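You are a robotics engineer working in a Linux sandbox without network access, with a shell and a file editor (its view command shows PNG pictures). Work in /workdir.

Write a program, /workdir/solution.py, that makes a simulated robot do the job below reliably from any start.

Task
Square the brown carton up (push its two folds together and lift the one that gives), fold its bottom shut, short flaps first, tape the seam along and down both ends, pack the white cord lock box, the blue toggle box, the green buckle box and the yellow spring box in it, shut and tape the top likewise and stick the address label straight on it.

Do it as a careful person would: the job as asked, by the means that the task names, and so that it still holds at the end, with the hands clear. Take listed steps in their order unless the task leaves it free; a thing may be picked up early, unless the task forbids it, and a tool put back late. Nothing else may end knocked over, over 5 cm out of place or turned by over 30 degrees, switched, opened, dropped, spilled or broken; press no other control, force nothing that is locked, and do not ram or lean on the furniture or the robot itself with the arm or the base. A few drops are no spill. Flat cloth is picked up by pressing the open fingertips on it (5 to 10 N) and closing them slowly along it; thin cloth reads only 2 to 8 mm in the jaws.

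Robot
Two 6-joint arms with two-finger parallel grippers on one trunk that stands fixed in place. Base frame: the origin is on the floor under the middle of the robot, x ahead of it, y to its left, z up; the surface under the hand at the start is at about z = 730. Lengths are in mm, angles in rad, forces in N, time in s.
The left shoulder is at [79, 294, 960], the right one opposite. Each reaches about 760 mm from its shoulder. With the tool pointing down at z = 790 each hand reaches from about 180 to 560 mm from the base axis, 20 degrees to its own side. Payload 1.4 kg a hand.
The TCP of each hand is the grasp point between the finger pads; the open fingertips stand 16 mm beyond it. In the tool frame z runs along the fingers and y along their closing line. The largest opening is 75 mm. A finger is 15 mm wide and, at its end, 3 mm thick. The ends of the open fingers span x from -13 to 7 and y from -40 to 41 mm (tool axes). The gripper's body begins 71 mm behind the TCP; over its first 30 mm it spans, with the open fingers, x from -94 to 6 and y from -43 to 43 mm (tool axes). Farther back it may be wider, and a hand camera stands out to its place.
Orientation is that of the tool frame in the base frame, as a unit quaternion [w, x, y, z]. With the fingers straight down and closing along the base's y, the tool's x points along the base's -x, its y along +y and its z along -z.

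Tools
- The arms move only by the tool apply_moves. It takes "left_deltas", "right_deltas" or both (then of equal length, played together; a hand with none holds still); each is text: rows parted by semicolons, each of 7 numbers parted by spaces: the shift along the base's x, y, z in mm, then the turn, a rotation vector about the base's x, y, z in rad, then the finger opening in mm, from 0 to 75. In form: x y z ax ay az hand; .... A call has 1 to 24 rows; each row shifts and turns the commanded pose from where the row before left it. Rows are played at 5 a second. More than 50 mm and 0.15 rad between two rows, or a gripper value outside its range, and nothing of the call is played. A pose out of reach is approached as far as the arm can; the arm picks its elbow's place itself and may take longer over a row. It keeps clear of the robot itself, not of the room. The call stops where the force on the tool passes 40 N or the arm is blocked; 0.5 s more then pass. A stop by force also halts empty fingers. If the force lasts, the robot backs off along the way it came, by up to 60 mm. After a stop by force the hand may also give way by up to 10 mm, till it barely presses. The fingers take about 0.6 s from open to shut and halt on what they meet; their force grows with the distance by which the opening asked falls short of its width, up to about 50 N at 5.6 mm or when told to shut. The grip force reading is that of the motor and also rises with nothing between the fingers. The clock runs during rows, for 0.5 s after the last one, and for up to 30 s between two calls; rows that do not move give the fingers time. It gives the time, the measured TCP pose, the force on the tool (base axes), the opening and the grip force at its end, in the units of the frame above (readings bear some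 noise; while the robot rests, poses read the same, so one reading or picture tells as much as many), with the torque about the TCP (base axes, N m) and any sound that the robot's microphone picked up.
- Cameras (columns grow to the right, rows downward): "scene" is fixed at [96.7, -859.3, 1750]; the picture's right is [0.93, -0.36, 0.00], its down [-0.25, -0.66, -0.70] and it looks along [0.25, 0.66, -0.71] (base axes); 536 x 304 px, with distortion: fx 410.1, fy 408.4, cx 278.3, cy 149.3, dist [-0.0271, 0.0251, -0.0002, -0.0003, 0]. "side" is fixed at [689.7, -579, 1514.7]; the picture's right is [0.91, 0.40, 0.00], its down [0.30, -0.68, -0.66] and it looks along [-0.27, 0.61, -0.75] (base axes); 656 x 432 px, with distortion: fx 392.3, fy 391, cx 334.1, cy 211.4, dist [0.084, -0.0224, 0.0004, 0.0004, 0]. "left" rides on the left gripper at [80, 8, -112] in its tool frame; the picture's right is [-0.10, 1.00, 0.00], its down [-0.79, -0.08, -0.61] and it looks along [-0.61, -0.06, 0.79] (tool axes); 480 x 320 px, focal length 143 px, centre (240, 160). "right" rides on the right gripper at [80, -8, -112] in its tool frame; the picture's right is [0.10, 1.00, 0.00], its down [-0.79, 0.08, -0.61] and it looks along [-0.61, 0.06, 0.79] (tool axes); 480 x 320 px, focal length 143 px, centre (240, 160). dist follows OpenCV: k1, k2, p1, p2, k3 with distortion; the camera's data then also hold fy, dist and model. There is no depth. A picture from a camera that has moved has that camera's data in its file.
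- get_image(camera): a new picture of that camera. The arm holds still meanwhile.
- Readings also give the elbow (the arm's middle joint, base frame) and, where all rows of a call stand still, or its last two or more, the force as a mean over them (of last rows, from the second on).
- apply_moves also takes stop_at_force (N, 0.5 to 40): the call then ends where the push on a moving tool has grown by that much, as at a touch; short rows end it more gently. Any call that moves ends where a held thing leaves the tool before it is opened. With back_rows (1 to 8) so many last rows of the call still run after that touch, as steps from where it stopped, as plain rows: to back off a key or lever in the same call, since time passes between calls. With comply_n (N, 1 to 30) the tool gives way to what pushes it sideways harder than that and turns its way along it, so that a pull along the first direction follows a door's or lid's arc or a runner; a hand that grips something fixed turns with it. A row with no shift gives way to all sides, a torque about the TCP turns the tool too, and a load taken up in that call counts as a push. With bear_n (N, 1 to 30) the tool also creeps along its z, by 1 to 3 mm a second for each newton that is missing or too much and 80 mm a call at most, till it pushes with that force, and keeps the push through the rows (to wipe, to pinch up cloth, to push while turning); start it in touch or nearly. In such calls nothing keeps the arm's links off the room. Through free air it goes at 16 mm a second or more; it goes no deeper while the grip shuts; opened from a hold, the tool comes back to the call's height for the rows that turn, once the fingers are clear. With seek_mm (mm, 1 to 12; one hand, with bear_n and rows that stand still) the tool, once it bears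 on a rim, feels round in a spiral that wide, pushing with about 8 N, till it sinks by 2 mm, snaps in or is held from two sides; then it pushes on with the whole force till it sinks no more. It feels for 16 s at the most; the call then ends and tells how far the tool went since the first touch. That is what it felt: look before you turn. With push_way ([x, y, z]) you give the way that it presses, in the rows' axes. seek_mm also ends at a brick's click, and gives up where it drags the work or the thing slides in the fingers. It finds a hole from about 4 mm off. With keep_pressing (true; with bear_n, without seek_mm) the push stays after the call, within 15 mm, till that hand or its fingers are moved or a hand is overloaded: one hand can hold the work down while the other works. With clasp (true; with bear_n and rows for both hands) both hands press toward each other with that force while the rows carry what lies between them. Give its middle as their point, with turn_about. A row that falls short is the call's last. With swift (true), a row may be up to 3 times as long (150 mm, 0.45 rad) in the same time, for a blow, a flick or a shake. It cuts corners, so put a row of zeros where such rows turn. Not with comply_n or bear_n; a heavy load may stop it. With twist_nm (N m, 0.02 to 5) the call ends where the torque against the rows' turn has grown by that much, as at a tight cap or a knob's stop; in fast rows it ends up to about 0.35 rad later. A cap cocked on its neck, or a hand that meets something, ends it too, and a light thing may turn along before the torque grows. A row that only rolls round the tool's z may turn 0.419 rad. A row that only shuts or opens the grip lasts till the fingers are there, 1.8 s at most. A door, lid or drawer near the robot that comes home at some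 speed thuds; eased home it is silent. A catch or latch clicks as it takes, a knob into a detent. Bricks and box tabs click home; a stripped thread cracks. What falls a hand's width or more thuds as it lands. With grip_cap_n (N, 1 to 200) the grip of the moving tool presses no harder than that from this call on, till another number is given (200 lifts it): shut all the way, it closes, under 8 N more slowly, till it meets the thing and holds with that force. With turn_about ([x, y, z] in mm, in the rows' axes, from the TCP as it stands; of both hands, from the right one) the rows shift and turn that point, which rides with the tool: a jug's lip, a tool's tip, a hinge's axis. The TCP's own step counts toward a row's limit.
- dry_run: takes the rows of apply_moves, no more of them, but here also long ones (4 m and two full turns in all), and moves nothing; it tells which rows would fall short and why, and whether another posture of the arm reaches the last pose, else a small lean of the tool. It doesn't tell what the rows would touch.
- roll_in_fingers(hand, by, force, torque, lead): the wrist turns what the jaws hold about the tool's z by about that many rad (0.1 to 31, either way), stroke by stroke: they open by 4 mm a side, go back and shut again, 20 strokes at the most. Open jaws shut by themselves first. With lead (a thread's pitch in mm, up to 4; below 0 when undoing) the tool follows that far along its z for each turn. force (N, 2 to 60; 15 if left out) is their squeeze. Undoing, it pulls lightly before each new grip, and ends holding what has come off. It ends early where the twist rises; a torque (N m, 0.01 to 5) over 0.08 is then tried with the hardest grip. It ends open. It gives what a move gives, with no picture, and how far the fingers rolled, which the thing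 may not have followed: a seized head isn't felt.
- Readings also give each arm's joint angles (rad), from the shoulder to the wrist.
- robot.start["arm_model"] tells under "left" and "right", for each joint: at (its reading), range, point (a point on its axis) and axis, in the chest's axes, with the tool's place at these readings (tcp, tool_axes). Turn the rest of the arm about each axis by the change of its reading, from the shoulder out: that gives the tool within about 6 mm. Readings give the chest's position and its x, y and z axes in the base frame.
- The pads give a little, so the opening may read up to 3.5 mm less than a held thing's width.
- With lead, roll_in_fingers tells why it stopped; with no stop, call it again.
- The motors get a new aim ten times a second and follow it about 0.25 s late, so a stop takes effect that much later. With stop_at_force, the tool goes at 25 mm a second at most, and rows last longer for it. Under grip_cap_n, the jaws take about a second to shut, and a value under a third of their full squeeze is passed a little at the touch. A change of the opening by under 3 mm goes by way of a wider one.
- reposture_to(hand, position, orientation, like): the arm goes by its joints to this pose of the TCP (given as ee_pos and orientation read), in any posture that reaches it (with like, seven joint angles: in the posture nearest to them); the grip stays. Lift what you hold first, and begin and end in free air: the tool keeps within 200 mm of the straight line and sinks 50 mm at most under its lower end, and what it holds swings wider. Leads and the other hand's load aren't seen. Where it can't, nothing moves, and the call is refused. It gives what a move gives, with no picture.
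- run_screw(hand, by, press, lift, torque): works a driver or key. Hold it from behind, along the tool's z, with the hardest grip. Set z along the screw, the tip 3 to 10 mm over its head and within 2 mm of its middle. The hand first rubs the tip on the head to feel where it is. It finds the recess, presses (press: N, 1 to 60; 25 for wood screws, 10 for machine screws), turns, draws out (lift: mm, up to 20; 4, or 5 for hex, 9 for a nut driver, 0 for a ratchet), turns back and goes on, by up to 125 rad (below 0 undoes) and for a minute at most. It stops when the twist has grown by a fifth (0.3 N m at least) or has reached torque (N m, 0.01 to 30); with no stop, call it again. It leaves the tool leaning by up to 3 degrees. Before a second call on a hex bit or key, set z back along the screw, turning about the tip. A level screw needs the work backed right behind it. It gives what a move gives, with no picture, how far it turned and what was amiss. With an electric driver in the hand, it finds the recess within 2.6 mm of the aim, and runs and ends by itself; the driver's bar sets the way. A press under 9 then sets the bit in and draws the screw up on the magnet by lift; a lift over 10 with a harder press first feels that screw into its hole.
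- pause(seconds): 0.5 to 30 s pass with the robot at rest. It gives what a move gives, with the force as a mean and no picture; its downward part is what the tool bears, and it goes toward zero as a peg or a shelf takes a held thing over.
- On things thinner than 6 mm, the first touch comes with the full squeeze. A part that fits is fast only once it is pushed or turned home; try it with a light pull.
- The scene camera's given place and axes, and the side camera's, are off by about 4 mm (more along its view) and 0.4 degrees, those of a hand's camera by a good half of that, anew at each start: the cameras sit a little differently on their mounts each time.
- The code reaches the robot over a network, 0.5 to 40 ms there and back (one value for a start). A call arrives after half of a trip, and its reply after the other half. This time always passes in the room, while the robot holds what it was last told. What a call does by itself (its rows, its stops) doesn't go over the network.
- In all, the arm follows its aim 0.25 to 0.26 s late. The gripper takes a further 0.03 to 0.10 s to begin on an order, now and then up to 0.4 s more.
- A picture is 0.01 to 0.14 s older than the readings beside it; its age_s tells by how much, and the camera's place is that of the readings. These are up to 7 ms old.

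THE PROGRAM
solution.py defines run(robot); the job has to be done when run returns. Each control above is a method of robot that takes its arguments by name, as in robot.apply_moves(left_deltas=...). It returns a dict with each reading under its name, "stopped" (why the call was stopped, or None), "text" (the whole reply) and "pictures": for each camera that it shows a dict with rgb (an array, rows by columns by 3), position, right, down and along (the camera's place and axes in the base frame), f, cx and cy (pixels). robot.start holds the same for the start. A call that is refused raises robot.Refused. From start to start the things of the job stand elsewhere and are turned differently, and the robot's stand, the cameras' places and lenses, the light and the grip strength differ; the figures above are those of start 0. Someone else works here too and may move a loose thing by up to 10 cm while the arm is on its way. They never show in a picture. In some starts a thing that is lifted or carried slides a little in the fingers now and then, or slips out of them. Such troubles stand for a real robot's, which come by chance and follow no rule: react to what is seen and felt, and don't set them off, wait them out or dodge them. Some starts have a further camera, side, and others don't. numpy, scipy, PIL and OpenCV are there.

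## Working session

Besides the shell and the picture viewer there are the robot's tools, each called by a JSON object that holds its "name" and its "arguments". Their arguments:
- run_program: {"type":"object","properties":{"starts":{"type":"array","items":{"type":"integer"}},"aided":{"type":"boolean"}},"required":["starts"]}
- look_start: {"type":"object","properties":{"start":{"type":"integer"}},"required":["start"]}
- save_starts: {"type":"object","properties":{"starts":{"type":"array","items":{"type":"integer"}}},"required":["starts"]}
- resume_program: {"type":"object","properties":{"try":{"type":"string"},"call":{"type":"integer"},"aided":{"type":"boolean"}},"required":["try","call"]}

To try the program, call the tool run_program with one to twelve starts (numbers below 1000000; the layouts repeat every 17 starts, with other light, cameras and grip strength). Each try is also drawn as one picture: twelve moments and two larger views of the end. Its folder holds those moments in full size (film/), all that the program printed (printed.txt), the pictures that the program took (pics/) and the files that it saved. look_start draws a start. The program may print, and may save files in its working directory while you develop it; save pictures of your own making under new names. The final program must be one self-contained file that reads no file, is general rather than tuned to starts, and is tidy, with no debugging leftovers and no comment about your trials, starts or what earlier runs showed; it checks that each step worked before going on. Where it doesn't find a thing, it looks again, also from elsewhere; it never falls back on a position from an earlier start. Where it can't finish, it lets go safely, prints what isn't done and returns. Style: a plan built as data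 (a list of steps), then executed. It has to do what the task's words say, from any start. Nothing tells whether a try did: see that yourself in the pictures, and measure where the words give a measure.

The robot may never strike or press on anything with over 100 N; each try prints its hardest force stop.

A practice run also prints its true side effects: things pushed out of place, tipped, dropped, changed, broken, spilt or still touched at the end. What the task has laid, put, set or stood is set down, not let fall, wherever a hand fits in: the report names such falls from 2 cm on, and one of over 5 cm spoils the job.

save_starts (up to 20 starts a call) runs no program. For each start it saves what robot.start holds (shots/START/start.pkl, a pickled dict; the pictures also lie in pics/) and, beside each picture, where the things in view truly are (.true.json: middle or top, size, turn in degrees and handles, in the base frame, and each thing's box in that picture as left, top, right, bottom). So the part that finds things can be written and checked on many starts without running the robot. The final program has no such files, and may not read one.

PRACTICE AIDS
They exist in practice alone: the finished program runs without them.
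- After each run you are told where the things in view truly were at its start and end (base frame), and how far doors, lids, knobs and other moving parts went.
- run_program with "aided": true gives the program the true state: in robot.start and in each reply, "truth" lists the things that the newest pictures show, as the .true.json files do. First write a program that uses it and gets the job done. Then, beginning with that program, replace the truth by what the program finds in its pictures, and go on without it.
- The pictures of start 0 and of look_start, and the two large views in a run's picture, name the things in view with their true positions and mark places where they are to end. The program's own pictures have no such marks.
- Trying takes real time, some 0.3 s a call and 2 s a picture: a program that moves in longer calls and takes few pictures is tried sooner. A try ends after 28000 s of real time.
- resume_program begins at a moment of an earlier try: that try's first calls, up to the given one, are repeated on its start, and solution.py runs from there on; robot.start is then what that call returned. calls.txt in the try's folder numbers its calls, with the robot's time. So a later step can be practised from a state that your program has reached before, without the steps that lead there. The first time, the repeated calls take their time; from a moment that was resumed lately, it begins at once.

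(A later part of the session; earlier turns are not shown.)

```bash
cd /workdir; cat src/c_things.py src/d_motion.py
```

```text
# ---------------------------------------------------------------------------
# The things of the job, as the program knows them
# ---------------------------------------------------------------------------

TABLE = 730
TABLE_HALF, TABLE_EDGE = (355, 528), 25
ROBOT_BODY = [block((-80, -425, 820), (182, 425, 893)), block((-68, -33, 893), (-2, 33, 1700)),
              block((-25, -75, 0), (125, 75, 820))]

CARD, CARTON_WEIGHT = 3.5, 1
HALF_LENGTH, HALF_WIDTH = 110, 75           # inside the carton
LONG_HINGE, SHORT_HINGE = 45.5, 42          # creases, from the carton's middle
FLAP = 76
END, TOP = HALF_LENGTH + CARD, LONG_HINGE + CARD / 2
SHORT_SIDES, LONG_SIDES = (0, 2), (1, 3)    # side k of the carton faces 90 k degrees
NEAR, FAR = LONG_SIDES
FOLDED = 35                                 # a flap that rests beyond this has been creased

FACES = np.concatenate([turn("x", vec(0, 90, -90, 180)), turn("y", vec(90, -90))])    # turns that bring each up
BOX_HALF = vec(47.5, 25, 18)
BOXES = ("white cord lock box", "blue toggle box", "green buckle box", "yellow spring box")

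ROLLER, ROLLER_RADIUS = vec(141, -51, 0), 12.5
ROLL, ROLL_RADIUS = vec(36, 8, 0), 54
HANDLE_END = vec(-128, -18, -9)
LABEL_HALF, FEEDER_HEIGHT = vec(57, 38, 0.3), 75

# Colours as logarithms of red / green, blue / green and of the brightness against the table's.
PALETTE = {"table": (-0.18, 0.14, -0.1), "card": (0.18, -0.3, -0.2), "tape": (0.34, -0.62, -0.15),
           "red": (0.85, -0.1, -0.7), "yellow": (0.08, -0.62, 0.2), "green": (-0.32, -0.24, 0),
           "blue": (-0.34, 0.27, 0), "white": (0, -0.02, 0.5), "grey": (0.01, -0.04, -0.1),
           "dark": (-0.04, 0.04, -0.65), "floor": (0.35, -0.04, -0.4)}
CARTON_COLOURS = ("card", "tape")
NOT_TABLE = tuple(colour for colour in PALETTE if colour not in ("table", "blue"))


class Thing:
    """A rigid thing, described in its own frame.

    shape: cuboids to keep clear of. core: cuboids that are surely solid. balls: its bulk when carried.
    patches: (colours, cuboids) whose outlines show in a picture. marks: (colours, points) by which it
    is searched for. falls: the ways in which it may come to lie once it is shaken, as by a fall.
    """

    def __init__(self, pose, shape, balls=(), weight=0, middle=(0, 0, 0), patches=(), marks=(), core=(), falls=()):
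        self.pose, self.shape, self.core, self.patches, self.own_marks = pose, shape, core, patches, marks
        self.balls, self.weight, self.middle = np.array(balls, float), weight, vec(*middle)
        self.falls, self.shaken = falls, False

    def looks(self):
        return [(colours, [(self.pose @ pose, half) for pose, half in blocks])
                for colours, blocks in self.patches]

    def marks(self):
        return [(colours, carry(self.pose, points)) for colours, points in self.own_marks]

    def solid(self):
        return Thing(self.pose, self.core)

    def spread(self):
        """How far each of the values of varied may go."""
        return vec(40, 40, 0, 0, 0, 0.3) + self.shaken * vec(0, 0, 6, 0.12, 0.12, 0)

    def varied(self, values):
        middle = origin(self.pose)
        return self.at(moved(twist(values) @ moved(self.pose, -middle), middle))

    def variants(self):
        """Other states in which the thing may be found."""
        return []

    def attitudes(self):
        """Other ways in which the thing may be found lying."""
        return [self.at(spot(*origin(self.pose)[:2], TABLE, 0) @ fall) for fall in self.falls if self.shaken]

    def tidied(self):
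        """The same thing, described in the usual one of the ways that its symmetry allows."""
        return self

    def blocks(self):
        return [(self.pose @ pose, half) for pose, half in self.shape]

    def points(self, spacing=30):
        """Points spread through the thing."""
        grids = [combinations(*(np.linspace(-h, h, int(2 * h / spacing) + 2) for h in half))
                 for _, half in self.blocks()]
        return np.vstack([carry(pose, np.transpose(grid)) for (pose, _), grid in zip(self.blocks(), grids)])

    def feet(self):
        """The points that have to be over the table."""
        points = self.points()
        return points[points[:, 2] < points[:, 2].min() + 15]

    def at(self, pose, **changes):
        """A copy that stands elsewhere."""
        twin = copy.copy(self)
        vars(twin).update(changes, pose=pose)
        return twin


class Carton(Thing):
    """x runs along the seam and z along the creases between the walls.

    skew is 0 when it is square and -90 when it lies flat. flaps[0] are the four
    flaps at the +z end and flaps[1] the others, each 0 when straight and 90 when shut.
    ends names these two ends, and taped tells down which walls their tape runs.
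    middle is that of its contents.
    """

    def __init__(self, pose, skew):
        super().__init__(pose, [], weight=CARTON_WEIGHT)
        self.skew, self.flaps, self.ends = skew, np.zeros((2, 4)), ("top", "bottom")
        self.taped = np.zeros((2, 4), bool)

    def wall(self, side):
        """Frame in the middle of a wall, x pointing outward."""
        facing, lean = self.pose @ turn("z", 180 * (side // 2)), turn("z", -self.skew)
        if side in SHORT_SIDES:
            return facing @ shift(HALF_LENGTH) @ lean @ shift(CARD / 2)
        return facing @ shift(*point_of(lean, y=HALF_WIDTH)) @ turn("z", 90) @ shift(CARD / 2)

    def flap(self, side, angle, end=0):
        """Frame in the middle of a flap's crease: z along the flap, x out of its outer face."""
        height = SHORT_HINGE if side in SHORT_SIDES else LONG_HINGE
        return self.wall(side) @ turn("x", 180 * end) @ shift(z=height) @ turn("y", -angle)

    def blocks(self):
        plates = []
        for side in range(4):
            short = side in SHORT_SIDES
            wide, high = (HALF_WIDTH, SHORT_HINGE) if short else (HALF_LENGTH, LONG_HINGE)
            plates.append((self.wall(side), vec(CARD / 2, wide, high)))
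            for end in np.flatnonzero(~np.isnan(self.flaps[:, side])):
                plates.append((self.flap(side, self.flaps[end, side], end) @ shift(z=FLAP / 2),
                               vec(CARD / 2, wide - (3.5 if short else 2), FLAP / 2)))
        return plates

    def looks(self):
        return [(CARTON_COLOURS, self.blocks())]

    def marks(self):
        corners = np.transpose(combinations((0,), (-0.9, 0.9), (-0.8, 0.8)))
        return [(CARTON_COLOURS, np.vstack([carry(pose, corners * half) for pose, half in self.blocks()]))]

    def lies(self):
        return abs(self.pose[2, 2]) < 0.5

    def balance_point(self):
        poses, halves = map(np.array, zip(*self.blocks()))
        own, contents = np.average(origin(poses), 0, halves.prod(1)), point_of(self.pose, *self.middle)
        return contents + (own - contents) * CARTON_WEIGHT / self.weight

    def feet(self):
        feet = super().feet()
        if self.lies():
            return np.vstack([(feet + feet.mean(0)) / 2, point_of(self.wall(3), y=HALF_LENGTH + 10)])
        return 0.8 * feet + 0.2 * feet.mean(0)

    def upper_end(self):
        return None if self.lies() else self.ends[0]

    def spread(self):
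        skew, flap = (0, 0) if self.skew < -87 else (15, 3) if self.lies() else (3, 10)
        return np.r_[super().spread(), skew, flap * (self.flaps[0] < 85)]

    def varied(self, values):
        twin = super().varied(values).folded(dict(enumerate(self.flaps[0] + values[7:])))
        skew = self.skew + values[6]
        return twin.opened(skew + 90) if self.lies() else twin.at(twin.pose, skew=skew)

    def variants(self):
        if self.lies():
            return [self.opened(angle) for angle in (2, 22, 45, 70, 90, 110) if self.flaps.max() < FOLDED]
        groups = [(NEAR,), (FAR,), LONG_SIDES] + [(side,) for side in SHORT_SIDES if self.flaps[0, FAR] < FOLDED]
        return [self.folded(dict.fromkeys(sides, angle)) for sides in groups for angle in (0, 26, 53, 90)
                if abs(angle - self.flaps[0, sides]).min() > 15 and not self.taped[0].any()]

    def attitudes(self):
        return [rested(self.at(self.pose @ turn("x", tumble))).tidied() for tumble in (-90, 90) if self.skew > -30]

    def folded(self, changes):
        """A copy with some of the upper flaps at other angles, or left out (nan)."""
        flaps = self.flaps.copy()
        for side, angle in changes.items():
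            flaps[0, side] = angle
        return self.at(self.pose, flaps=flaps)

    def folding(self, side):
        """The carton with all the space that a flap sweeps as it is shut, and a little more."""
        own = self.at(np.eye(4))
        swept = [block((-10, -HALF_LENGTH - 4, 0), (10, HALF_LENGTH + 4, FLAP + 6), own.flap(side, angle))
                 for angle in (20, 40, 60, 80)]
        return Thing(self.pose, own.blocks() + swept)

    def shut(self):
        return self.folded(dict.fromkeys(range(4), 90))

    def opened(self, angle):
        """A copy, lying on wall 3 as this one does, with the short walls raised to an angle."""
        twin = self.at(self.pose, skew=angle - 90)
        return twin.at(self.wall(3) @ inv(twin.wall(3)) @ twin.pose)

    def tidied(self):
        """The same carton, described so that z does not point down nor x to the right."""
        if self.pose[2, 2] < -0.5:
            flipped = np.ix_((1, 0), (0, 3, 2, 1))
            return self.at(self.pose @ turn("x", 180), skew=-self.skew, ends=self.ends[::-1],
                           flaps=self.flaps[flipped], taped=self.taped[flipped]).tidied()
        if self.pose[2, 2] > 0.5 and self.pose[1, 0] < 0:
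            return self.at(self.pose @ turn("z", 180), middle=self.middle * vec(-1, -1, 1),
                           flaps=np.roll(self.flaps, 2, 1), taped=np.roll(self.taped, 2, 1))
        return self


def rested(thing, above=0):
    """The thing lowered or raised till it stands on the table."""
    lowest = min(origin(pose)[2] - abs(pose[2, :3]) @ half for pose, half in thing.blocks())
    return thing.at(moved(thing.pose, (TABLE + above - lowest) * Z))


def levelled(thing, **changes):
    """The thing as it would lie upright on the table, under where it is."""
    return rested(thing.at(spot(*origin(thing.pose), yaw_of(thing.pose)), **changes))


def make_flat_carton():
    return rested(Carton(turn("x", 90), 0).opened(2))


def make_box(colour):
    shape, sticker = [block(-BOX_HALF, BOX_HALF)], [block((-39, -18, 17.5), (39, 18, 18))]
    patches = [((colour, "white", "grey"), shape)]
    marks = [((colour,), ring(43, 21, 18)), ((colour, "white"), ring(28, 10, 18))]
    if colour == "white":
        marks.append((("table",), ring(70, 48, 18)))
    else:
        patches.append((("white",), sticker))
        marks.append(((colour,), np.transpose(combinations((-47, 47), (-16, 0, 16), (0, 18)))))
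    balls = [[x, y, 0, 19] for x in (-32, -11, 11, 32) for y in (-9, 9)]
    falls = [shift(z=abs(way[2, :3]) @ BOX_HALF) @ way for way in FACES]
    return rested(Thing(np.eye(4), shape, balls, 1, (0, 0, 0), patches, marks, padded(shape, -2), falls))


def make_gun():
    """x runs from the handle to the head, z is up when it lies on the table."""
    handle = block((-154, -28, -15), (-26, -9, 15))
    shape = [block((-155, -29, -17), (-20, -5, 17)), block((-20, -48, -29), (92, 64, 29)),
             block((80, -65, -29), (155, -15, 29))]
    balls = ([[x, -17, 0, 19] for x in (-140, -115, -90, -65, -40)]
             + [[*(ROLL + 28 * heading(a)), 33] for a in range(0, 360, 60)]
             + [[x, y, z, 16] for x, y in ((100, -35), (122, -36), (140, -50)) for z in (-14, 14)])
    red = ("red", "floor")
    tape = (disc(ROLL, ROLL_RADIUS, -24, 24) + disc(ROLLER, ROLLER_RADIUS, -24, 24)[::2]
            + [block((0, -0.5, -24), (100, 0.5, 24), spot(84, 32.7, 0, -62.8))])
    patches = [(red, [handle]), (CARTON_COLOURS, tape)] + [(red, disc(ROLL, 38.2, z, z + 1)) for z in (23, -24)]
    core = disc(ROLL, ROLL_RADIUS - 3, -22, 22, 45) + [
        block((-40, -36, -30), (60, 24, -28)), block((0, -40, -30), (110, 0, -28), spot(58, 24, 0, -37))]
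    falls = [shift(z=z) @ turn("y", pitch) @ turn("x", roll)
             for z, pitch, roll in ((29, 0, 0), (46, -7, 90), (49, -22, -90), (58, 0, -90), (26, 0, 180))]
    circle = np.array([heading(a) for a in range(0, 360, 30)])
    marks = [(red, ring(50, 0, 18) + vec(-93, -18, 0)), (red, ROLL + 25 * circle + 18 * Z),
             (CARTON_COLOURS, ROLL + 46 * circle + 18 * Z)]
    return rested(Thing(np.eye(4), shape, balls, 4.5, (22, 0, 0), patches, marks, core, falls))


def make_label():
    """The label as it lies on the feeder, from which it sticks out toward -x."""
    shape = [block(-LABEL_HALF, LABEL_HALF)]
    balls = [[x, y, 0, 8] for x in (-50, -25, 0, 25, 50) for y in (-32, 0, 32)]
    rim = ring(72, 49, 0, 7)
    return Thing(shift(z=TABLE + FEEDER_HEIGHT), shape, balls, patches=[(("white",), shape)],
                 marks=[(("white",), ring(50, 31, 0)), (("dark",), rim[rim[:, 0] > -10])])


def make_feeder(label_pose):
    return Thing(label_pose, [block((-32, -58, -FEEDER_HEIGHT), (84, 58, -1))])


def make_stand():
    """The instruction card; the frame is on the table under the middle of its lower edge."""
    card = [block((0, -210, 0), (2, 210, 304), turn("y", 30))]
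    face, around = carry(turn("y", 30), np.transpose(combinations((0,), range(-195, 196, 65), (20, 70, 150)))), \
        ring(30, 235, 0, 7)
    return Thing(shift(z=TABLE), [block((0, -212, 0), (195, 212, 6)), block((-4, -212, 0), (20, 212, 312), turn("y", 30))],
                 patches=[(("white", "grey"), card)],
                 marks=[(("white", "grey", "card", "tape"), face), (("table",), around[around[:, 0] < 30])])


def make_table():
    """The frame is in the middle of the top, x pointing to its far edge."""
    x, y = TABLE_HALF
    return Thing(shift(z=TABLE), [block((-x, -y, -40), (x, y, 0))],
                 patches=[(("table", "blue"), [block((-x, -y, -TABLE_EDGE), (x, y, 0))])],
                 marks=[(("table",), ring(x - 35, y - 35, 0, 12)), (NOT_TABLE, ring(x + 35, y + 35, 0, 12))])


def make_room(table_pose):
    """The walls behind and left of the table, and the sideboard on its right."""
    x, y = TABLE_HALF
    return Thing(table_pose, [block((-1000, y + 20, -700), (x, y + 300, 900)),
                              block((x, -y, -700), (x + 300, y, 900)),
                              block((200 - x, -y - 400, -700), (x, -y - 30, 320))])


# ---------------------------------------------------------------------------
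# Moving the arms
# ---------------------------------------------------------------------------

FAST, STEADY, SLOW = 38, 16, 8              # mm a row
ROOM = 22                                   # clearance on the way
LEVERS = vec(400, 400, 350, 260, 220, 160)  # mm a radian, to weigh the joints


class Mover:
    """The robot together with what it knows of the things around it."""

    def __init__(self, robot):
        self.robot, self.things = robot, {}
        self.arms = {hand: Arm(hand) for hand in HANDS}
        self.ignored = ()                   # things that planning takes as cleared away
        self.unknown = []                   # cuboids in which things may stand that are not yet found
        self.slipped = None                 # the hand from which a thing has just slipped
        self.whim = 0                       # how far choices of poses may stray from the best
        self.random = np.random.default_rng(0)
        self.note(robot.start)
        for hand in HANDS:
            self.restart(hand)

    def note(self, reply):
        self.reply = {key: value for key, value in reply.items() if key != "pictures"}
        for hand, arm in self.arms.items():
            arm.reading = np.delete(np.array(reply[hand + "_joint angles"], float), 2)

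    def opening(self, hand):
        return float(self.reply[hand + "_finger_gap"])

    def read_pose(self, hand):
        pose = shift(*self.reply[hand + "_ee_pos"])
        pose[:3, :3] = Rotation.from_quat(np.roll(self.reply[hand + "_orientation"], -1)).as_matrix()
        return pose

    def restart(self, hand):
        """Go on from where the arm has come to rest."""
        arm = self.arms[hand]
        arm.command, arm.sure, arm.lead = self.read_pose(hand), False, np.zeros(6)
        arm.aim = Aim(None, arm.aim.gap)
        arm.aim = Aim(arm.pose(), arm.aim.gap)

    def anchor(self, hand):
        """Make the robot's commanded pose equal to the one kept here."""
        arm = self.arms[hand]
        quaternion = np.roll(Rotation.from_matrix(arm.command[:3, :3]).as_quat(), 1)
        try:
            self.note(self.robot.reposture_to(hand=hand, position=origin(arm.command).tolist(),
                                              orientation=quaternion.tolist(),
                                              like=list(self.reply[hand + "_joint angles"])))
            arm.sure = not self.reply["stopped"]
        except self.robot.Refused:
            arm.sure = False

    def wait(self, seconds):
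        self.note(self.robot.pause(seconds=seconds))

    def send(self, commands, **options):
        """Play lists of (commanded pose, opening), one list for each hand that moves."""
        rows = {hand: [] for hand in commands}
        for step in zip(*commands.values()):
            changes = {}
            for hand, (pose, gap) in zip(commands, step):
                before, self.arms[hand].command = self.arms[hand].command, pose
                changes[hand] = np.r_[origin(pose) - origin(before),
                                      rotation_vector(pose @ inv(before)), gap]
            parts = int(max(max(norm(c[:3]) / 49, norm(c[3:6]) / 0.148) for c in changes.values())) + 1
            for hand, c in changes.items():
                rows[hand] += [" ".join(f"{v:.6f}" for v in (*c[:6] / parts, c[6]))] * parts
        for first in range(0, max(map(len, rows.values())), 24):
            self.note(self.robot.apply_moves(
                **{hand + "_deltas": "; ".join(rows[hand][first:first + 24]) for hand in rows}, **options))
            if self.reply["stopped"] or "out of reach" in self.reply["text"]:
                for hand in rows:
                    self.restart(hand)
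                    if f"({hand} hand): the held thing left" in self.reply["text"]:
                        self.slipped = hand
                raise Trouble(f"the arm stopped ({self.reply['stopped'] or 'out of reach'})")

    def move(self, paths, speed=STEADY, dwell=0, **options):
        """Move the hands in step along straight lines through their lists of aims."""
        commands = {hand: [] for hand in paths}
        for k in range(max(map(len, paths.values()))):
            goals = {hand: self.bearable(hand, aims[min(k, len(aims) - 1)]) for hand, aims in paths.items()}
            rows = max(self.rows_needed(hand, goal, speed) for hand, goal in goals.items())
            for hand, goal in goals.items():
                arm = self.arms[hand]
                start, before = arm.aim, arm.settings(arm.aim)[0]
                at = goal.at if goal.force.any() else start.at
                for share in np.arange(1, rows + 1) / rows:
                    force = start.force + share * (goal.force - start.force)
                    reading, told = arm.settings(Aim(blend(start.pose, goal.pose, share), 0, force, at))
                    arm.lead = np.clip(arm.lead + 2 * (reading - before), -DRAG, DRAG)
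                    before = reading
                    commands[hand].append((arm.told(told + arm.lead), goal.gap))
                arm.aim = goal
        self.send({hand: rows + rows[-1:] * dwell for hand, rows in commands.items()}, **options)

    def bearable(self, hand, aim):
        """The aim, with no harder a push than the empty hand can give."""
        arm = self.arms[hand]
        return aim if arm.held else aim._replace(force=aim.force * min(arm.strength(aim), 1))

    def rows_needed(self, hand, goal, speed):
        start = self.arms[hand].aim
        distance, angle = apart(start.pose, goal.pose)
        return int(max(distance / speed, angle / (2 + speed / 7), norm(goal.force - start.force) / 2.5)) + 1

    def lag(self, hand):
        """From the working point of a hand to where it is meant to be."""
        arm = self.arms[hand]
        return point_of(arm.aim.pose, *arm.aim.at) - point_of(arm.pose(), *arm.aim.at)

    def settle(self, hand, tolerance=1.0):
        """Trim away what friction has left of the way to the aim. Only in free air."""
        arm = self.arms[hand]
        wanted, told = arm.settings(arm.aim)
        for _ in range(3):
            if norm(self.lag(hand)) < tolerance:
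                return
            miss = wanted - arm.reading
            back = (miss * arm.lead < 0) & (abs(miss) * LEVERS > tolerance / 2)
            arm.lead = np.where(back, 0.7 * DRAG * np.sign(miss), arm.lead + miss)
            self.send({hand: [(arm.told(told + arm.lead), arm.aim.gap)] * 2})

    def steer(self, hand, aims, trim=np.zeros(3)):
        """Move a hand that bears on a surface, and keep it on its course. Gives the last trim."""
        for aim in aims:
            self.move({hand: [aim._replace(pose=moved(aim.pose, trim))]}, 6, dwell=1)
            miss, normal = self.lag(hand) - trim, unit(aim.force)
            if norm(miss) > 25:
                raise Trouble(f"the {hand} hand has left its course")
            trim = trim + 0.7 * (miss - normal * (miss @ normal))
            self.peek("steer")
        return trim

    def grip(self, hand, gap, **options):
        self.move({hand: [self.arms[hand].aim._replace(gap=gap)]}, dwell=4, **options)

    def nudge(self, offsets, speed=STEADY):
        """Shift the hands, leaving off any push."""
        self.move({hand: [Aim(moved(self.arms[hand].aim.pose, offset), self.arms[hand].aim.gap)]
                   for hand, offset in offsets.items()}, speed)

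    # -- Keeping clear -------------------------------------------------------

    def obstacles(self, skip=()):
        return ROBOT_BODY + self.unknown + [b for name, thing in self.things.items()
                                            if name not in skip + self.ignored for b in thing.blocks()]

    def standing_balls(self, hand):
        arm = self.arms[hand]
        return arm.balls(arm.angles(), self.opening(hand), arm.held)

    def route(self, hand, start, goal, gap):
        """Joint angles from start to goal that keep clear of everything (a lazy road map)."""
        arm, blocks, other = self.arms[hand], self.obstacles(), self.standing_balls(OTHER[hand])

        def room(q):
            balls = arm.balls(q, gap, arm.held)
            to_other = norm(balls[..., None, :3] - other[:, :3], axis=-1) - other[:, 3]
            return balls[..., :3], np.minimum(block_distance(balls[..., :3], blocks),
                                              to_other.min(-1)) - balls[..., 3]

        ends = [room(start), room(goal)]

        def free(q):
            centres, clearance = room(q)
            need = ROOM
            for end_centres, end_clearance in ends:
                need = np.minimum(need, end_clearance - 2 + 0.12 * norm(centres - end_centres, axis=-1))
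            return (clearance >= need).all(-1) & (abs(arm.solve(arm.tool(q))[0] - q) < 0.01).all(-1)

        def line(a, b):
            return np.linspace(a, b, int(norm((b - a) * LEVERS) / 15) + 2)

        if free(line(start, goal)).all():
            return [start, goal]
        for count in (120, 400):
            nodes = self.stepping_stones(hand, start, goal, count)
            nodes = np.vstack([start, goal, nodes[free(nodes)]])
            cost = norm((nodes[:, None] - nodes) * LEVERS, axis=-1)
            cost = cost * (1 + cost / 1000) + 30
            proven = set()
            for _ in range(2 * count):
                before = csgraph.dijkstra(cost, indices=1, return_predecessors=True)[1]
                if before[0] < 0:
                    break
                path = [0]
                while path[-1] != 1:
                    path.append(before[path[-1]])
                for a, b in zip(path, path[1:]):
                    if (a, b) in proven or free(line(nodes[a], nodes[b])).all():
                        proven.add((a, b))
                    else:
                        cost[a, b] = cost[b, a] = 0
                if proven.issuperset(zip(path, path[1:])):
                    return list(nodes[path])
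        raise NoWay(f"no free way for the {hand} arm")

    def stepping_stones(self, hand, start, goal, count):
        """Postures near the two ends and above the way between them."""
        arm = self.arms[hand]
        share = np.clip(self.random.uniform(-0.5, 1.5, (count, 1)), 0, 1)
        size = self.random.uniform(0.1, 1, (count, 1))
        q = start + share * (goal - start) + 0.35 * size ** 2 * self.random.normal(size=(count, 6))
        poses = arm.tool(q) @ shift(z=-self.random.uniform(0, 80, count) * size[:, 0])
        offsets = size * (self.random.normal(size=(count, 3)) * 90 * size + 200 * Z)
        q, spare = arm.solve(moved(poses, offsets))
        return np.clip(q, JOINT_LOW + 0.1, JOINT_HIGH - 0.1)[(spare > -0.6) & (q[:, 2] > 0.7)]

    def travel(self, hand, pose, gap=None):
        """Bring a hand to a pose in free air, round whatever is in the way."""
        arm = self.arms[hand]
        gap = arm.aim.gap if gap is None else gap
        goal, spare = arm.solve(pose)
        if spare < 0:
            raise NoWay(f"the {hand} arm does not reach")
        narrow = min(gap, arm.aim.gap)
        corners = self.route(hand, arm.solve(arm.aim.pose)[0], goal, self.opening(hand) if arm.held else narrow)
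        stride = 22 if arm.held else 34
        path = [corners[0]] * 2 * (narrow < arm.aim.gap)
        for a, b in zip(corners, corners[1:]):
            path += list(np.linspace(a, b, int(norm((b - a) * LEVERS) / stride) + 2)[1:])
        self.move({hand: [Aim(p, narrow) for p in arm.tool(np.array(path))] + [Aim(pose, gap)]}, 50,
                  dwell=2 * (narrow < gap))
        if not arm.sure:
            self.anchor(hand)

    def merit(self, hand, poses, gap, near=(), skip=(), held=None, beside=None, margin=0,
              pushes=None, at=TIP * Z):
        """How well tool poses (candidates, moments) can be taken up, in mm of room to spare.

        near: for each moment, the things that the fingertips work on; the rest of the hand
        only has to miss those, by the margin. beside: balls of the other arm. pushes: for each
        moment, the force to exert at a point of the tool. Above 0 a candidate will do.
        """
        arm = self.arms[hand].holding(held)
        q, spare = arm.solve(poses)
        score = np.minimum(120 * (spare.min(-1) - 0.04), 30)
        fit = (score > 0) & (abs(np.diff(q, axis=1)) < 2).all((1, 2))
        score[~fit] -= 100
        if not fit.any():
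            return score
        balls = arm.balls(q[fit], gap, held)[..., 1:, :]
        room = (block_distance(balls[..., :3], self.obstacles(skip)) - balls[..., 3]).min((1, 2)) - 4
        if beside is not None:
            room = np.minimum(room, ball_distance(balls, beside).min(-1) - 2)
        body = balls[..., :BODY_BALLS - 1, :]
        for k, things in enumerate(near):
            blocks = [b for thing in things for b in thing.blocks()]
            gaps = block_distance(body[:, k, :, :3], blocks) - body[:, k, :, 3]
            room = np.minimum(room, np.interp(gaps.min(-1) - margin, (-12, -2, 6), (-80, 19, 30)))
        score[fit] = np.minimum(score[fit], room)
        fit = score > -20
        if pushes is not None and fit.any():
            score[fit] = np.minimum(score[fit], pushing_merit(arm, Aim(poses[fit], gap, pushes, at), beside))
        return score


def pushing_merit(arm, aims, beside):
    """Whether an arm is strong enough, and the robot will accept the commands that lie beyond its poses."""
    balls = arm.balls(arm.settings(aims)[1], aims.gap)[..., len(LINK_BALLS[1]):, :]
    room = (block_distance(balls[..., :3], ROBOT_BODY) - balls[..., 3]).min((1, 2))
    if beside is not None:
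        room = np.minimum(room, ball_distance(balls, beside).min(-1) - 12)
    return np.minimum(np.interp(arm.strength(aims).min(-1), (0, 0.45, 1, 1.3), (-15, 0, 19, 30)),
                      np.interp(room, (-40, 0, 12), (-30, 8, 30)))
```

```bash
cd /workdir; cat src/e_vision.py src/g_sight.py
```

```text
# ---------------------------------------------------------------------------
# Finding things in pictures
# ---------------------------------------------------------------------------

CELL, MAP_CORNER, MAP_SIZE = 6, vec(-400, -1020), (310, 340)    # the map that is searched
COLOUR_WEIGHTS = vec(1, 1, 0.2)

# Edge points of a patch that were found in a picture: their numbers, the planes through the
# camera on which they must lie, the size of a pixel there, and all that should have shown.
Match = collections.namedtuple("Match", "index planes pixel expected")

# A fitted thing, its edge points that were found and missed, and the doubt (mm) on its place.
Sighting = collections.namedtuple("Sighting", "thing found missed doubt")


def sample(image, pixels, how=cv2.INTER_NEAREST):
    """Values of an image at an array (m, n, 2) of pixels."""
    return cv2.remap(image, pixels.astype(np.float32), None, how, borderMode=cv2.BORDER_REPLICATE)


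class Camera:
    """A fixed camera, or one that rides on an arm."""

    def __init__(self, given, arm=None):
        self.given = self.mount = given     # its pose as the robot gives it and as it truly is
        self.arm = arm
        self.balance = vec(0, -0.03, 4.8)   # the colour cast and the table's brightness


class View:
    """A picture with its pixels sorted by colour, and the robot's bulk that hides things in it."""

    def __init__(self, picture, camera, balls):
        self.lens, self.camera = picture, camera
        self.angles = camera.arm and camera.arm.angles() - camera.arm.offset
        self.rgb = cv2.GaussianBlur(np.ascontiguousarray(picture["rgb"], np.uint8), (0, 0), 0.7)
        self.size = vec(*self.rgb.shape[1::-1])
        self.focal, self.centre = vec(picture["f"], picture.get("fy", picture["f"])), vec(picture["cx"], picture["cy"])
        self.place()
        self.screen = self.robot_depth(balls)
        self.colours = self.sort_colours()

    def place(self):
        """Where the picture was taken from, by the present calibration."""
        arm = self.camera.arm
        self.pose = arm.tool(self.angles + arm.offset) @ self.camera.mount if arm else self.camera.mount
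        return self.pose

    def robot_depth(self, balls):
        """How far one sees before the robot is in the way, for every fourth pixel."""
        row, column = np.mgrid[:self.size[1]:4, :self.size[0]:4]
        flat = (np.c_[column.ravel(), row.ravel()] - self.centre) / self.focal
        rays, eye = unit(np.c_[flat, np.ones(len(flat))]) @ self.pose[:3, :3].T, origin(self.pose)
        depth = free_length(eye, rays, ROBOT_BODY)
        for centre, radius in zip(balls[:, :3] - eye, balls[:, 3]):
            along, radius = rays @ centre, radius + 1 + norm(centre) / 100
            if norm(centre) > 2 * radius:
                hit = along > np.sqrt(centre @ centre - radius ** 2)
                depth[hit] = np.minimum(depth[hit], along[hit] - radius)
        return cv2.erode(depth.reshape(row.shape).astype(np.float32), np.ones((3, 3)))

    def cast(self, tint):
        """The colour of the light all over the picture. The table serves as the grey card."""
        pixels, seen = self.locate(np.transpose(combinations(range(150, 850, 15), range(-600, 600, 15), (TABLE,))))
        if seen.sum() < 100:
            return self.camera.balance
        casts = sample(tint, pixels[None, seen])[0] - vec(*PALETTE["table"][:2], 0)
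        blueness = (casts - self.camera.balance) @ vec(-1, 1, 0)
        table = blueness > np.clip(np.percentile(blueness, 90) - 0.17, -0.24, -0.08)
        if table.sum() < 100:
            return self.camera.balance
        self.camera.balance = usual = np.median(casts[table], 0)
        nodes = (np.transpose(combinations(range(8), range(12)))[:, ::-1] + 0.5) / (12, 8) * self.size
        weights = np.exp(-(norm(nodes[:, None] - pixels[seen][table], axis=-1) / 70) ** 2)
        local = weights @ (casts[table] - usual) / (weights.sum(1, keepdims=True) + 3) * vec(1, 1, 0.5)
        return usual + cv2.resize(local.reshape(8, 12, 3), tint.shape[1::-1])

    def sort_colours(self):
        """The nearest colour of the palette for each pixel."""
        red, green, blue = np.moveaxis(np.log(self.rgb + np.float32(4)), -1, 0)
        tint = np.stack([red - green, blue - green, green], -1)
        known = np.array(list(PALETTE.values())) * COLOUR_WEIGHTS
        likeness = ((tint - self.cast(tint)) * COLOUR_WEIGHTS).reshape(-1, 3) @ known.T - (known ** 2).sum(1) / 2
        return likeness.argmax(1).astype(np.uint8).reshape(green.shape)

    def project(self, points):
        local = (points - origin(self.pose)) @ self.pose[:3, :3]
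        flat = np.clip(local[..., :2] / np.maximum(local[..., 2:], 1e-3), -5, 5)
        if "dist" in self.lens:
            squared = np.minimum((flat ** 2).sum(-1, keepdims=True), 1.2)
            flat = flat * (1 + squared * (self.lens["dist"][0] + squared * self.lens["dist"][1]))
        return flat * self.focal + self.centre

    def locate(self, points, screens=()):
        """The pixels of some points, and which of them can be seen."""
        pixels, eye = self.project(points), origin(self.pose)
        seen = ((pixels > 3) & (pixels < self.size - 4)).all(1)
        column, row = (pixels[seen].T / 4).round().astype(int)
        distance = norm(points[seen] - eye, axis=1)
        seen[seen] = (self.screen[row, column] > distance + 10) \
            & (free_length(eye, unit(points[seen] - eye), screens) > distance - 3)
        return pixels, seen

    def shows(self, colours, pixels):
        return np.isin(list(PALETTE), colours)[sample(self.colours, pixels)]

    def match(self, colours, blocks, screens, alike, reach):
        """Look across the outline of some cuboids for where their colours end.

        It cannot be seen behind the screens, nor against cuboids that are alike in colour.
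        """
        pairs, eye = edge_points(blocks), origin(self.pose)
        index = np.flatnonzero(self.locate(pairs[:, 0], screens)[1])
        points, tangents = pairs[index, 0], pairs[index, 1] - pairs[index, 0]
        across = unit(np.cross(points - eye, tangents))

        def clear(offset, cuboids=blocks):
            return np.isinf(free_length(eye, unit(points + offset * across - eye), cuboids))

        across = across * np.where(clear(0.2) & clear(5), 1, -1)[:, None]
        rim = clear(0.2) & clear(5, blocks + alike) & ~clear(-7)
        index, points, tangents, across = index[rim], points[rim], tangents[rim], across[rim]
        if not len(index):
            return Match(index, points, points[:, 0], index)
        here = self.project(points)
        along, out = unit(self.project(points + tangents) - here), self.project(points + across) - here
        pixel = 1 / np.maximum(abs(along[:, 0] * out[:, 1] - along[:, 1] * out[:, 0]), 0.02)
        steps = np.arange(-reach - 3, reach + 4)
        pixels = self.project(points[:, None] + (pixel[:, None] * steps)[..., None] * across[:, None])
        inside, rgb = self.shows(colours, pixels) * 1.0, sample(self.rgb, pixels, cv2.INTER_LINEAR) * 1.0
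        rgb -= 0.7 * rgb.mean(-1, keepdims=True)
        change, overall = rgb[:, 2:] - rgb[:, :-2], unit(rgb[:, 6:] - rgb[:, :-6])
        slopes = [(change[:, k:k - 4] * overall).sum(-1) for k in (1, 2, 3)]
        ending = (inside[:, :-6] + inside[:, 1:-5]) * (2 - inside[:, 5:-1] - inside[:, 6:]) / 4
        score = ending * slopes[1] / (1 + (steps[3:-3] / reach) ** 2)
        rows, best = np.arange(len(index)), score.argmax(1)
        before, peak, after = (slope[rows, best] for slope in slopes)
        offset = best - reach + np.clip((after - before) / np.maximum(4 * peak - 2 * before - 2 * after, 1), -1, 1)
        planes = unit(np.cross(points + (offset * pixel)[:, None] * across - eye, tangents))
        planes *= np.sign((planes * across).sum(1))[:, None]
        found = score[rows, best] > 2
        return Match(index[found], planes[found] @ self.pose[:3, :3], pixel[found], index)


def fit(views, build, spread, others=(), reaches=(12, 7, 4, 3), start=(), slack=1.2):
    """Adjust some values till the things built from them fit their outlines in the pictures.

    spread tells how far each value may be from 0; others, what else stands there; reaches, how many pixels
    are searched in each round; slack, how far (mm) an outline may be off for other reasons than the grain.
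    """
    free = np.flatnonzero(spread)
    scale, values = np.diag(spread)[free], np.pad(start, (0, len(spread) - len(start)))[free] / spread[free]

    def outlines(values):
        things = build(values @ scale)
        return things, [(k, *patch) for k, thing in enumerate(things) for patch in thing.looks()]

    @functools.lru_cache(None)
    def alike(colours):
        return [b for other in others for own, blocks in other.looks() if set(own) & set(colours) for b in blocks]

    def misses(values):
        edges = [edge_points(blocks)[:, 0] for _, _, blocks in outlines(values)[1]]
        gaps = []
        for view, row in zip(views, matches):
            points = carry(inv(view.place()), np.vstack([e[m.index] for e, m in zip(edges, row)]))
            gaps.append((points * np.vstack([m.planes for m in row])).sum(1))
        return np.concatenate(gaps) / noise

    for reach in reaches:
        things, patches = outlines(values)
        for view in views:
            view.place()
        screens = [[b for other in (*others, thing.solid()) for b in other.blocks()]
                   + [b for j, _, blocks in patches if j != k for b in blocks[::3]] for k, thing in enumerate(things)]
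        matches = [[view.match(colours, blocks, screens[k], alike(colours), reach) for k, colours, blocks in patches]
                   for view in views]
        listed = [(patch[0], m) for row in matches for patch, m in zip(patches, row)]
        noise = np.hypot(np.concatenate([m.pixel for _, m in listed]) * max(reach / 4, 0.7), slack)
        worth = np.concatenate([np.full(len(m.index), 1 / (1 + len(m.index) / 30)) for _, m in listed])
        miss = misses(values)
        slopes = np.stack([(misses(values + step) - miss) / 0.01 for step in 0.01 * np.eye(len(free))], 1)
        change = np.zeros(len(free))
        for _ in range(5):
            weighted = slopes.T * worth / (1 + (miss + slopes @ change) ** 2)
            knowledge = weighted @ slopes + np.eye(len(free))
            change = -np.linalg.solve(knowledge, weighted @ miss + values)
        values = values + change
    things, close = build(values @ scale), abs(misses(values)) < 2
    owner = np.concatenate([np.full(len(m.index), k) for k, m in listed])
    doubt = norm((np.sqrt(np.diag(inv(knowledge))) @ scale)[:6] * vec(1, 1, 1, 60, 60, 60))
    found = [int(close[owner == k].sum()) for k in range(len(things))]
    return [Sighting(thing, found[k], sum(len(m.expected) for j, m in listed if j == k) - found[k], doubt)
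            for k, thing in enumerate(things)]


class Chart:
    """Maps of level planes that tell where the pictures agree on a colour."""

    def __init__(self, views):
        self.views, self.planes = views, {}
        self.cells = MAP_CORNER + CELL * np.transpose(combinations(*map(range, MAP_SIZE)))

    def agreement(self, colours, z):
        if z not in self.planes:
            votes = np.zeros((len(PALETTE), len(self.cells)), np.int8)
            for view in self.views:
                pixels, seen = view.locate(np.c_[self.cells, np.full(len(self.cells), z)])
                column, row = pixels[seen].T.round().astype(int)
                votes[view.colours[row, column], np.flatnonzero(seen)] += 1
            self.planes[z] = votes
        votes = self.planes[z]
        total = votes.sum(0, np.float32)
        return (2 * votes[np.isin(list(PALETTE), colours)].sum(0, np.float32) - total) / (total + 0.5)

    def search(self, thing, turns, allowed, count=3):
        """The likeliest places of a thing, turned by one of some angles, in the allowed cells."""
        middle, agreement = origin(thing.pose) * vec(1, 1, 0), functools.lru_cache(None)(self.agreement)
        cells = np.transpose(np.unravel_index(np.flatnonzero(allowed), MAP_SIZE))
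        scores = np.zeros((len(turns), len(cells)), np.float32)
        for colours, points in thing.marks():
            offsets = (carry(turn("z", np.array(turns)), points - middle)[..., :2] / CELL).round().astype(int)
            for k, height in enumerate(points[:, 2] - TABLE):
                plane = agreement(colours, TABLE + round(height / 19) * 19)
                scores += plane.take(cells @ (MAP_SIZE[1], 1) + (offsets[:, k] @ (MAP_SIZE[1], 1))[:, None],
                                     mode="wrap") / len(points)
        places = MAP_CORNER + CELL * cells
        for _ in range(count):
            k, cell = np.unravel_index(scores.argmax(), scores.shape)
            yield thing.at(spot(*places[cell], 0, turns[k]) @ moved(thing.pose, -middle))
            scores[np.ix_(abs(wrap(np.subtract(turns, turns[k]))) < 25, norm(places - places[cell], axis=1) < 40)] = -9


# ---------------------------------------------------------------------------
# Looking
# ---------------------------------------------------------------------------

# How far an arm may differ from its model: its base, its joints' zeros and its camera's mount.
ARM_SPREAD = np.r_[12, 4, 4, 0.01, 0.02, 0.01, 0.006, 0.012, 0.012, 0.05, 0.05, 0.05, 2.3, 2.3, 2.3, [0.004] * 3]
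SCENE_SPREAD = np.r_[5, 5, 9, [0.008] * 3]
SMALL_THINGS = {**{name: make_box(name.split()[0]) for name in BOXES}, "gun": make_gun(), "label": make_label()}
HELD_SPREAD = vec(9, 1.5, 9, 0.02, 0.15, 0.04)                  # of a thing between the fingers
TAPE_CONTRAST = 0.22                                            # log of red / blue, against the card
WIDE, CLOSE = (28, 20, 13, 8, 5, 3), (8, 5, 3, 3)               # pixels searched in the rounds of a fit


def camera_pose(picture):
    pose = shift(*picture["position"])
    pose[:3, :3] = Rotation.from_matrix(np.c_[picture["right"], picture["down"], picture["along"]]).as_matrix()
    return pose


def weight_of(sighting):
    return sighting.found - 1.5 * sighting.missed


def better(sighting, others):
    """The best of some sightings, if it is plainly better than the one at hand."""
    return max([other for other in others if weight_of(other) > weight_of(sighting) + 18 and other.found > other.missed
                and other.missed * sighting.found <= 0.7 * sighting.missed * other.found] + [sighting], key=weight_of)


def clear(sighting, share=0.6):
    return sighting.found >= max(8, share * (sighting.found + sighting.missed)) and sighting.doubt < 5


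class Watcher(Planner):
    def __init__(self, robot):
        super().__init__(robot)
        given = {name: camera_pose(picture) for name, picture in robot.start["pictures"].items()}
        self.cameras = {hand: Camera(inv(self.read_pose(hand)) @ given[hand], self.arms[hand]) for hand in HANDS}
        self.cameras["scene"] = Camera(given["scene"])
        self.views = {name: self.view_of(name, robot.start["pictures"][name]) for name in self.cameras}

    def note(self, reply):
        super().note(reply)
        self.views, self.seen = {}, set()   # the pictures taken and the things seen since the last move

    def view_of(self, name, picture):
        balls = [arm.balls(arm.angles(), self.opening(hand)) for hand, arm in self.arms.items()]
        return View(picture, self.cameras[name], np.vstack(balls))

    def view(self, name):
        if not self.views:
            self.wait(0.5)
        if name not in self.views:
            self.views[name] = self.view_of(name, self.robot.get_image(camera=name)["pictures"][name])
        return self.views[name]

    def others(self, skip):
        """The things that may hide some named ones."""
        return ([thing for name, thing in self.things.items() if name not in (*skip, "table", "room")]
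                + [arm.held.at(arm.pose() @ arm.held.pose) for hand, arm in self.arms.items()
                   if arm.held and hand not in skip])

    def screens(self, skip):
        return [b for thing in self.others(skip) for b in thing.blocks()]

    def views_of(self, thing):
        """Pictures from those cameras that point at a thing."""
        def points_at(camera):
            return not camera.arm or unit(origin(inv(camera.arm.pose() @ camera.mount) @ thing.pose))[2] > 0.4

        return [self.view(name) for name, camera in self.cameras.items() if points_at(camera)]

    def track(self, name, thing, views):
        """Fit a thing that is about where it is thought to be."""
        others = self.others((name, "feeder") if name == "label" else (name,))
        return fit(views, lambda values: [thing.varied(values)], thing.spread(), others)[0]

    def search(self, name, thing, chart, allowed):
        """The best sighting of a thing in some cells of a chart."""
        turns = range(-180, 180, 10) if name in ("gun", "label") else range(-90, 90, 10)
        return max((self.track(name, place, chart.views) for place in chart.search(thing, turns, allowed)), key=weight_of)

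    def record(self, name, thing):
        self.things[name] = thing.tidied()
        if name == "label":
            self.things["feeder"] = make_feeder(thing.pose)
        if name == "table":
            self.things["room"] = make_room(thing.pose)

    def on_table(self, chart, margin=0):
        """Which cells of a chart lie on the table."""
        if "table" not in self.things:
            return norm(chart.cells - (500, 0), axis=1) < 600
        local = carry(inv(self.things["table"].pose), np.pad(chart.cells, ((0, 0), (0, 1))))
        return (abs(local[:, :2]) < np.subtract(TABLE_HALF, margin)).all(1)

    # -- At the start --------------------------------------------------------

    def calibrate(self, views, reaches):
        """Fit the arms' errors, the cameras' places and the known things to the pictures, all at once."""
        names = [name for name, thing in self.things.items() if thing.looks()]
        things = [self.things[name] for name in names]
        spreads = [ARM_SPREAD, ARM_SPREAD, SCENE_SPREAD] + [thing.spread() for thing in things]

        def build(values):
            parts = np.split(values, np.cumsum([len(spread) for spread in spreads])[:-1])
            self.errors = np.concatenate(parts[:3])
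            for camera, errors in zip(self.cameras.values(), parts):
                camera.mount = camera.given @ twist(errors[-6:])
                if camera.arm:
                    camera.arm.base, camera.arm.offset = ARM_BASE[camera.arm.hand] @ twist(errors), errors[6:12]
            return [thing.varied(part) for thing, part in zip(things, parts[3:])]

        sightings = fit(views, build, np.concatenate(spreads), self.others(names), reaches, self.errors)
        for name, sighting in zip(names, sightings):
            self.record(name, sighting.thing)
        for arm in self.arms.values():
            arm.aim = arm.aim._replace(pose=arm.pose())
        return sightings

    def first_look(self):
        """Find the large things from where the robot starts, so that the arms can move safely."""
        views, self.errors = [self.view(name) for name in self.cameras], []

        def trial(name, place, before):
            self.things, self.errors = {**before[0], name: place}, before[1]
            sightings = self.calibrate(views, WIDE if name == "carton" else WIDE[2:])
            return sum(map(weight_of, sightings)), self.things, self.errors

        self.things = {}
        for name, thing, turns, margin in (("carton", make_flat_carton(), range(0, 180, 6), 0),
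                                           ("table", make_table(), range(-72, 73, 4), 0),
                                           ("stand", make_stand(), range(-90, 91, 6), 130)):
            places = [place for chart in (Chart(views[-1:]), Chart(views))
                      for place in chart.search(thing, turns, self.on_table(chart, margin), 2)]
            before = self.things, self.errors
            _, self.things, self.errors = max((trial(name, place, before) for place in places), key=lambda t: t[0])
            self.calibrate(views, CLOSE)
        return views

    def look_round(self, views):
        """Two more views: of what has been seen least, from postures unlike the earlier ones."""
        margins = {"table": 100, "stand": vec(30, 100, 30), "room": 25}
        self.unknown = padded(ROBOT_BODY, 20) + [b for name, margin in margins.items()
                                                 for b in padded(self.things[name].blocks(), margin)]
        targets = carry(self.things["table"].pose, np.transpose(combinations((-220, -70), range(-390, 391, 130), (0,))))
        cover = sum(view.locate(targets)[1] / norm(targets - origin(view.pose), axis=1) ** 2 for view in views)
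        for hand, arm in self.arms.items():
            options = (self.outlooks(hand, targets[k], (290, 370), tuple(self.things)) for k in np.argsort(cover))
            poses = np.concatenate([arm.aim.pose[None], *itertools.islice(filter(len, options), 4)])
            before = np.array([view.angles for view in views if view.camera.arm is arm])
            steps = norm((arm.solve(poses)[0][:, None] - before) * vec(1.5, 1.5, 1, 1, 1.2, 0.6), axis=-1)
            novelty = np.minimum(steps.min(1), 0.5 + 0.25 * len(before))
            self.visit(hand, poses, 0.2 * steps[:, -1] - novelty)
        self.unknown = []
        return [self.view(hand) for hand in HANDS]

    def take_stock(self, views):
        """Improve the calibration, and search the table for the things that are not yet found."""
        self.calibrate(views, WIDE[1:])
        chart, stand = Chart(views), self.things["stand"]
        self.record("stand", max((self.track("stand", stand.at(stand.pose @ shift(y=y)), views)
                                  for y in range(-150, 151, 50)), key=weight_of).thing)
        for name, thing in SMALL_THINGS.items():
            if name not in self.things:
                sighting = self.search(name, thing, chart, self.on_table(chart))
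                if clear(sighting) and sighting.found > 40:
                    self.record(name, sighting.thing)

    def survey(self):
        """Look round till all things are found and it is known how far the arms are off."""
        views = self.first_look()
        for rounds in (3, 4, 3, 3):
            for _ in range(rounds):
                views += self.look_round(views)
            views.append(self.view("scene"))
            self.take_stock(views)
            missing = [name for name in SMALL_THINGS if name not in self.things]
            if len(views) > 15 and not missing:
                self.calibrate(views, CLOSE)
                return
        raise Trouble("not found: " + ", ".join(missing))

    # -- During the job ------------------------------------------------------

    def outlooks(self, hand, target, distances, skip):
        """Free tool poses from which a hand's camera has a point well in view."""
        direction, lean, roll, below, distance = combinations(range(-120, 121, 30), (12, 28, 44), range(0, 360, 30),
                                                              (12, 25, 38), distances)
        eyes = shift(*target) @ pointing(direction, lean, roll) @ shift(z=-distance)
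        poses = eyes @ turn("y", below) @ shift(*-origin(self.cameras[hand].mount))
        poses = poses[free_length(target, -eyes[:, :3, 2], padded(ROBOT_BODY, 30) + self.screens(skip)) > distance]
        other = self.standing_balls(OTHER[hand]) + vec(0, 0, 0, 25)
        return poses[self.merit(hand, poses[:, None], OPEN, beside=other) > 20]

    def visit(self, hand, poses, cost):
        """Go to the cheapest of some poses to which there is a way."""
        for k in np.argsort(cost)[:9:3]:
            with contextlib.suppress(NoWay):
                return self.travel(hand, poses[k], OPEN)

    def glances(self, name, thing, face=Z):
        """Sets of views of a thing: first from where the hands are, then from new places before a face."""
        views, target = self.views_of(thing), origin(thing.pose)
        yield views
        for hand in 2 * sorted(HANDS, key=lambda hand: norm(target - origin(ARM_BASE[hand]))):
            arm = self.arms[hand]
            if arm.held or arm.aim.force.any():
                continue
            poses = self.outlooks(hand, target, (270, 340, 430), (name, "feeder"))
            ways = unit(origin(poses @ self.cameras[hand].mount) - target)
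            poses, ways = poses[ways @ face > 0.35], ways[ways @ face > 0.35]
            if len(poses):
                likeness = (ways @ np.transpose([unit(origin(view.pose) - target) for view in views])).max(1)
                self.visit(hand, poses, 900 * np.maximum(likeness, 0.85) + norm(origin(poses) - target, axis=1)
                           + norm((arm.solve(poses)[0] - arm.angles()) * LEVERS, axis=1) / 4)
                views = views + self.views_of(thing)
                yield views[-4:]

    def sighting(self, name, thing, views, attitudes=(), radius=180):
        """The best fit for a thing: as it is thought to be, else in another state, else at another place."""
        best = self.track(name, thing, views)
        for _ in range(2):
            if best.missed > 10:
                best = better(best, [self.track(name, other, views) for other in best.thing.variants()])
        if best.missed > 0.3 * best.found or radius > 200 or thing.shaken and attitudes:
            chart = Chart(views)
            near = norm(chart.cells - origin(thing.pose)[:2], axis=1) < radius
            found = (self.search(name, guess, chart, near) for guess in (thing, *attitudes))
            if thing.shaken and attitudes:
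                return max(found, key=lambda other: other.found - 3 * other.missed + 6 * other.thing.pose[2, 2])
            for other in found:
                best = better(best, [other])
                if clear(best, 0.75):
                    break
        return best

    def see(self, name):
        """Where and how a thing is now. One that is shaken is looked at from several sides."""
        thing = self.things[name]
        if name in self.seen:
            return thing
        best = None
        for count, views in enumerate(self.glances(name, thing)):
            sighting = self.sighting(name, thing, views, thing.attitudes(), 180 + 300 * (count // 2))
            if thing.shaken and tilt_of(sighting.thing.pose) < 7:
                level = self.track(name, levelled(sighting.thing, shaken=False), views)
                sighting = better(level, [sighting])
            self.peek("see", name, sighting, views)
            if clear(sighting, 0.7 if count < 2 else 0.55):
                best = sighting.thing
                self.record(name, best)
                if count >= 2 * thing.shaken:
                    break
        if not best:
            raise Trouble(f"the {name} is not to be seen")
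        self.seen.add(name)
        return self.things[name]

    def confirm(self, name, expected=None):
        """Look at a thing from where the hands are: it may have been moved while they came."""
        thing = expected or self.things[name]
        sighting = self.sighting(name, thing, self.views_of(thing))
        self.peek("confirm", name, sighting, self.views_of(thing))
        if sighting.missed > sighting.found + 5:
            raise Trouble(f"the {name} is no longer where it was")
        self.record(name, sighting.thing if clear(sighting) else thing)
        return self.things[name]

    def see_held(self, hand):
        """Find how a thing sits between the fingers."""
        arm = self.arms[hand]
        tool, held = arm.pose(), arm.held
        views = self.views_of(held.at(tool))
        best = max((fit(views, lambda values: [held.at(tool @ twist(values) @ held.pose)], HELD_SPREAD,
                        self.others((hand,)), start=vec(0, 0, 0, 0, swivel), slack=0.3)[0]
                    for swivel in (0, -0.2, 0.2)), key=weight_of)
        self.peek("held", hand, best, views)
        if best.missed > best.found + 5:
            raise Trouble(f"the {held.name} has slid in the fingers")
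        arm.held = held.at(inv(tool) @ best.thing.pose)

    def tape_shows(self):
        """Whether tape runs up the right end of the carton and on past the middle of the seam."""
        carton = self.see("carton")
        track = np.array([(-END, 0, TOP - depth) for depth in (28, 13)] + [(x, 0, TOP) for x in range(-101, 30, 18)])
        normals = np.where(track[:, 2:] < TOP, -carton.pose[:3, 0], Z)
        points = carry(carton.pose, track + vec(-12, 12, -45, 45)[:, None, None] * Y)
        evidence = np.full(len(track), np.nan)
        for views in self.glances("carton", carton.at(carton.pose @ shift(-END, 0, TOP)), -carton.pose[:3, 0]):
            for view in views:
                pixels, seen = view.locate(points.reshape(-1, 3), self.screens(("carton",)))
                seen = seen.reshape(4, -1).all(0) & ((unit(origin(view.pose) - points[0]) * normals).sum(1) > 0.25)
                rgb = np.log(sample(view.rgb, pixels.reshape(4, -1, 2), cv2.INTER_LINEAR) + 4.0)
                contrast = vec(0.5, 0.5, -0.5, -0.5) @ (rgb[..., 0] - rgb[..., 2])
                evidence[seen] = np.fmax(evidence, contrast)[seen]
            self.peek("tape", "carton", evidence, views)
            if (evidence > TAPE_CONTRAST).all():
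                break
        return (evidence > TAPE_CONTRAST).mean() > 0.5 and not (evidence < TAPE_CONTRAST).any()
```

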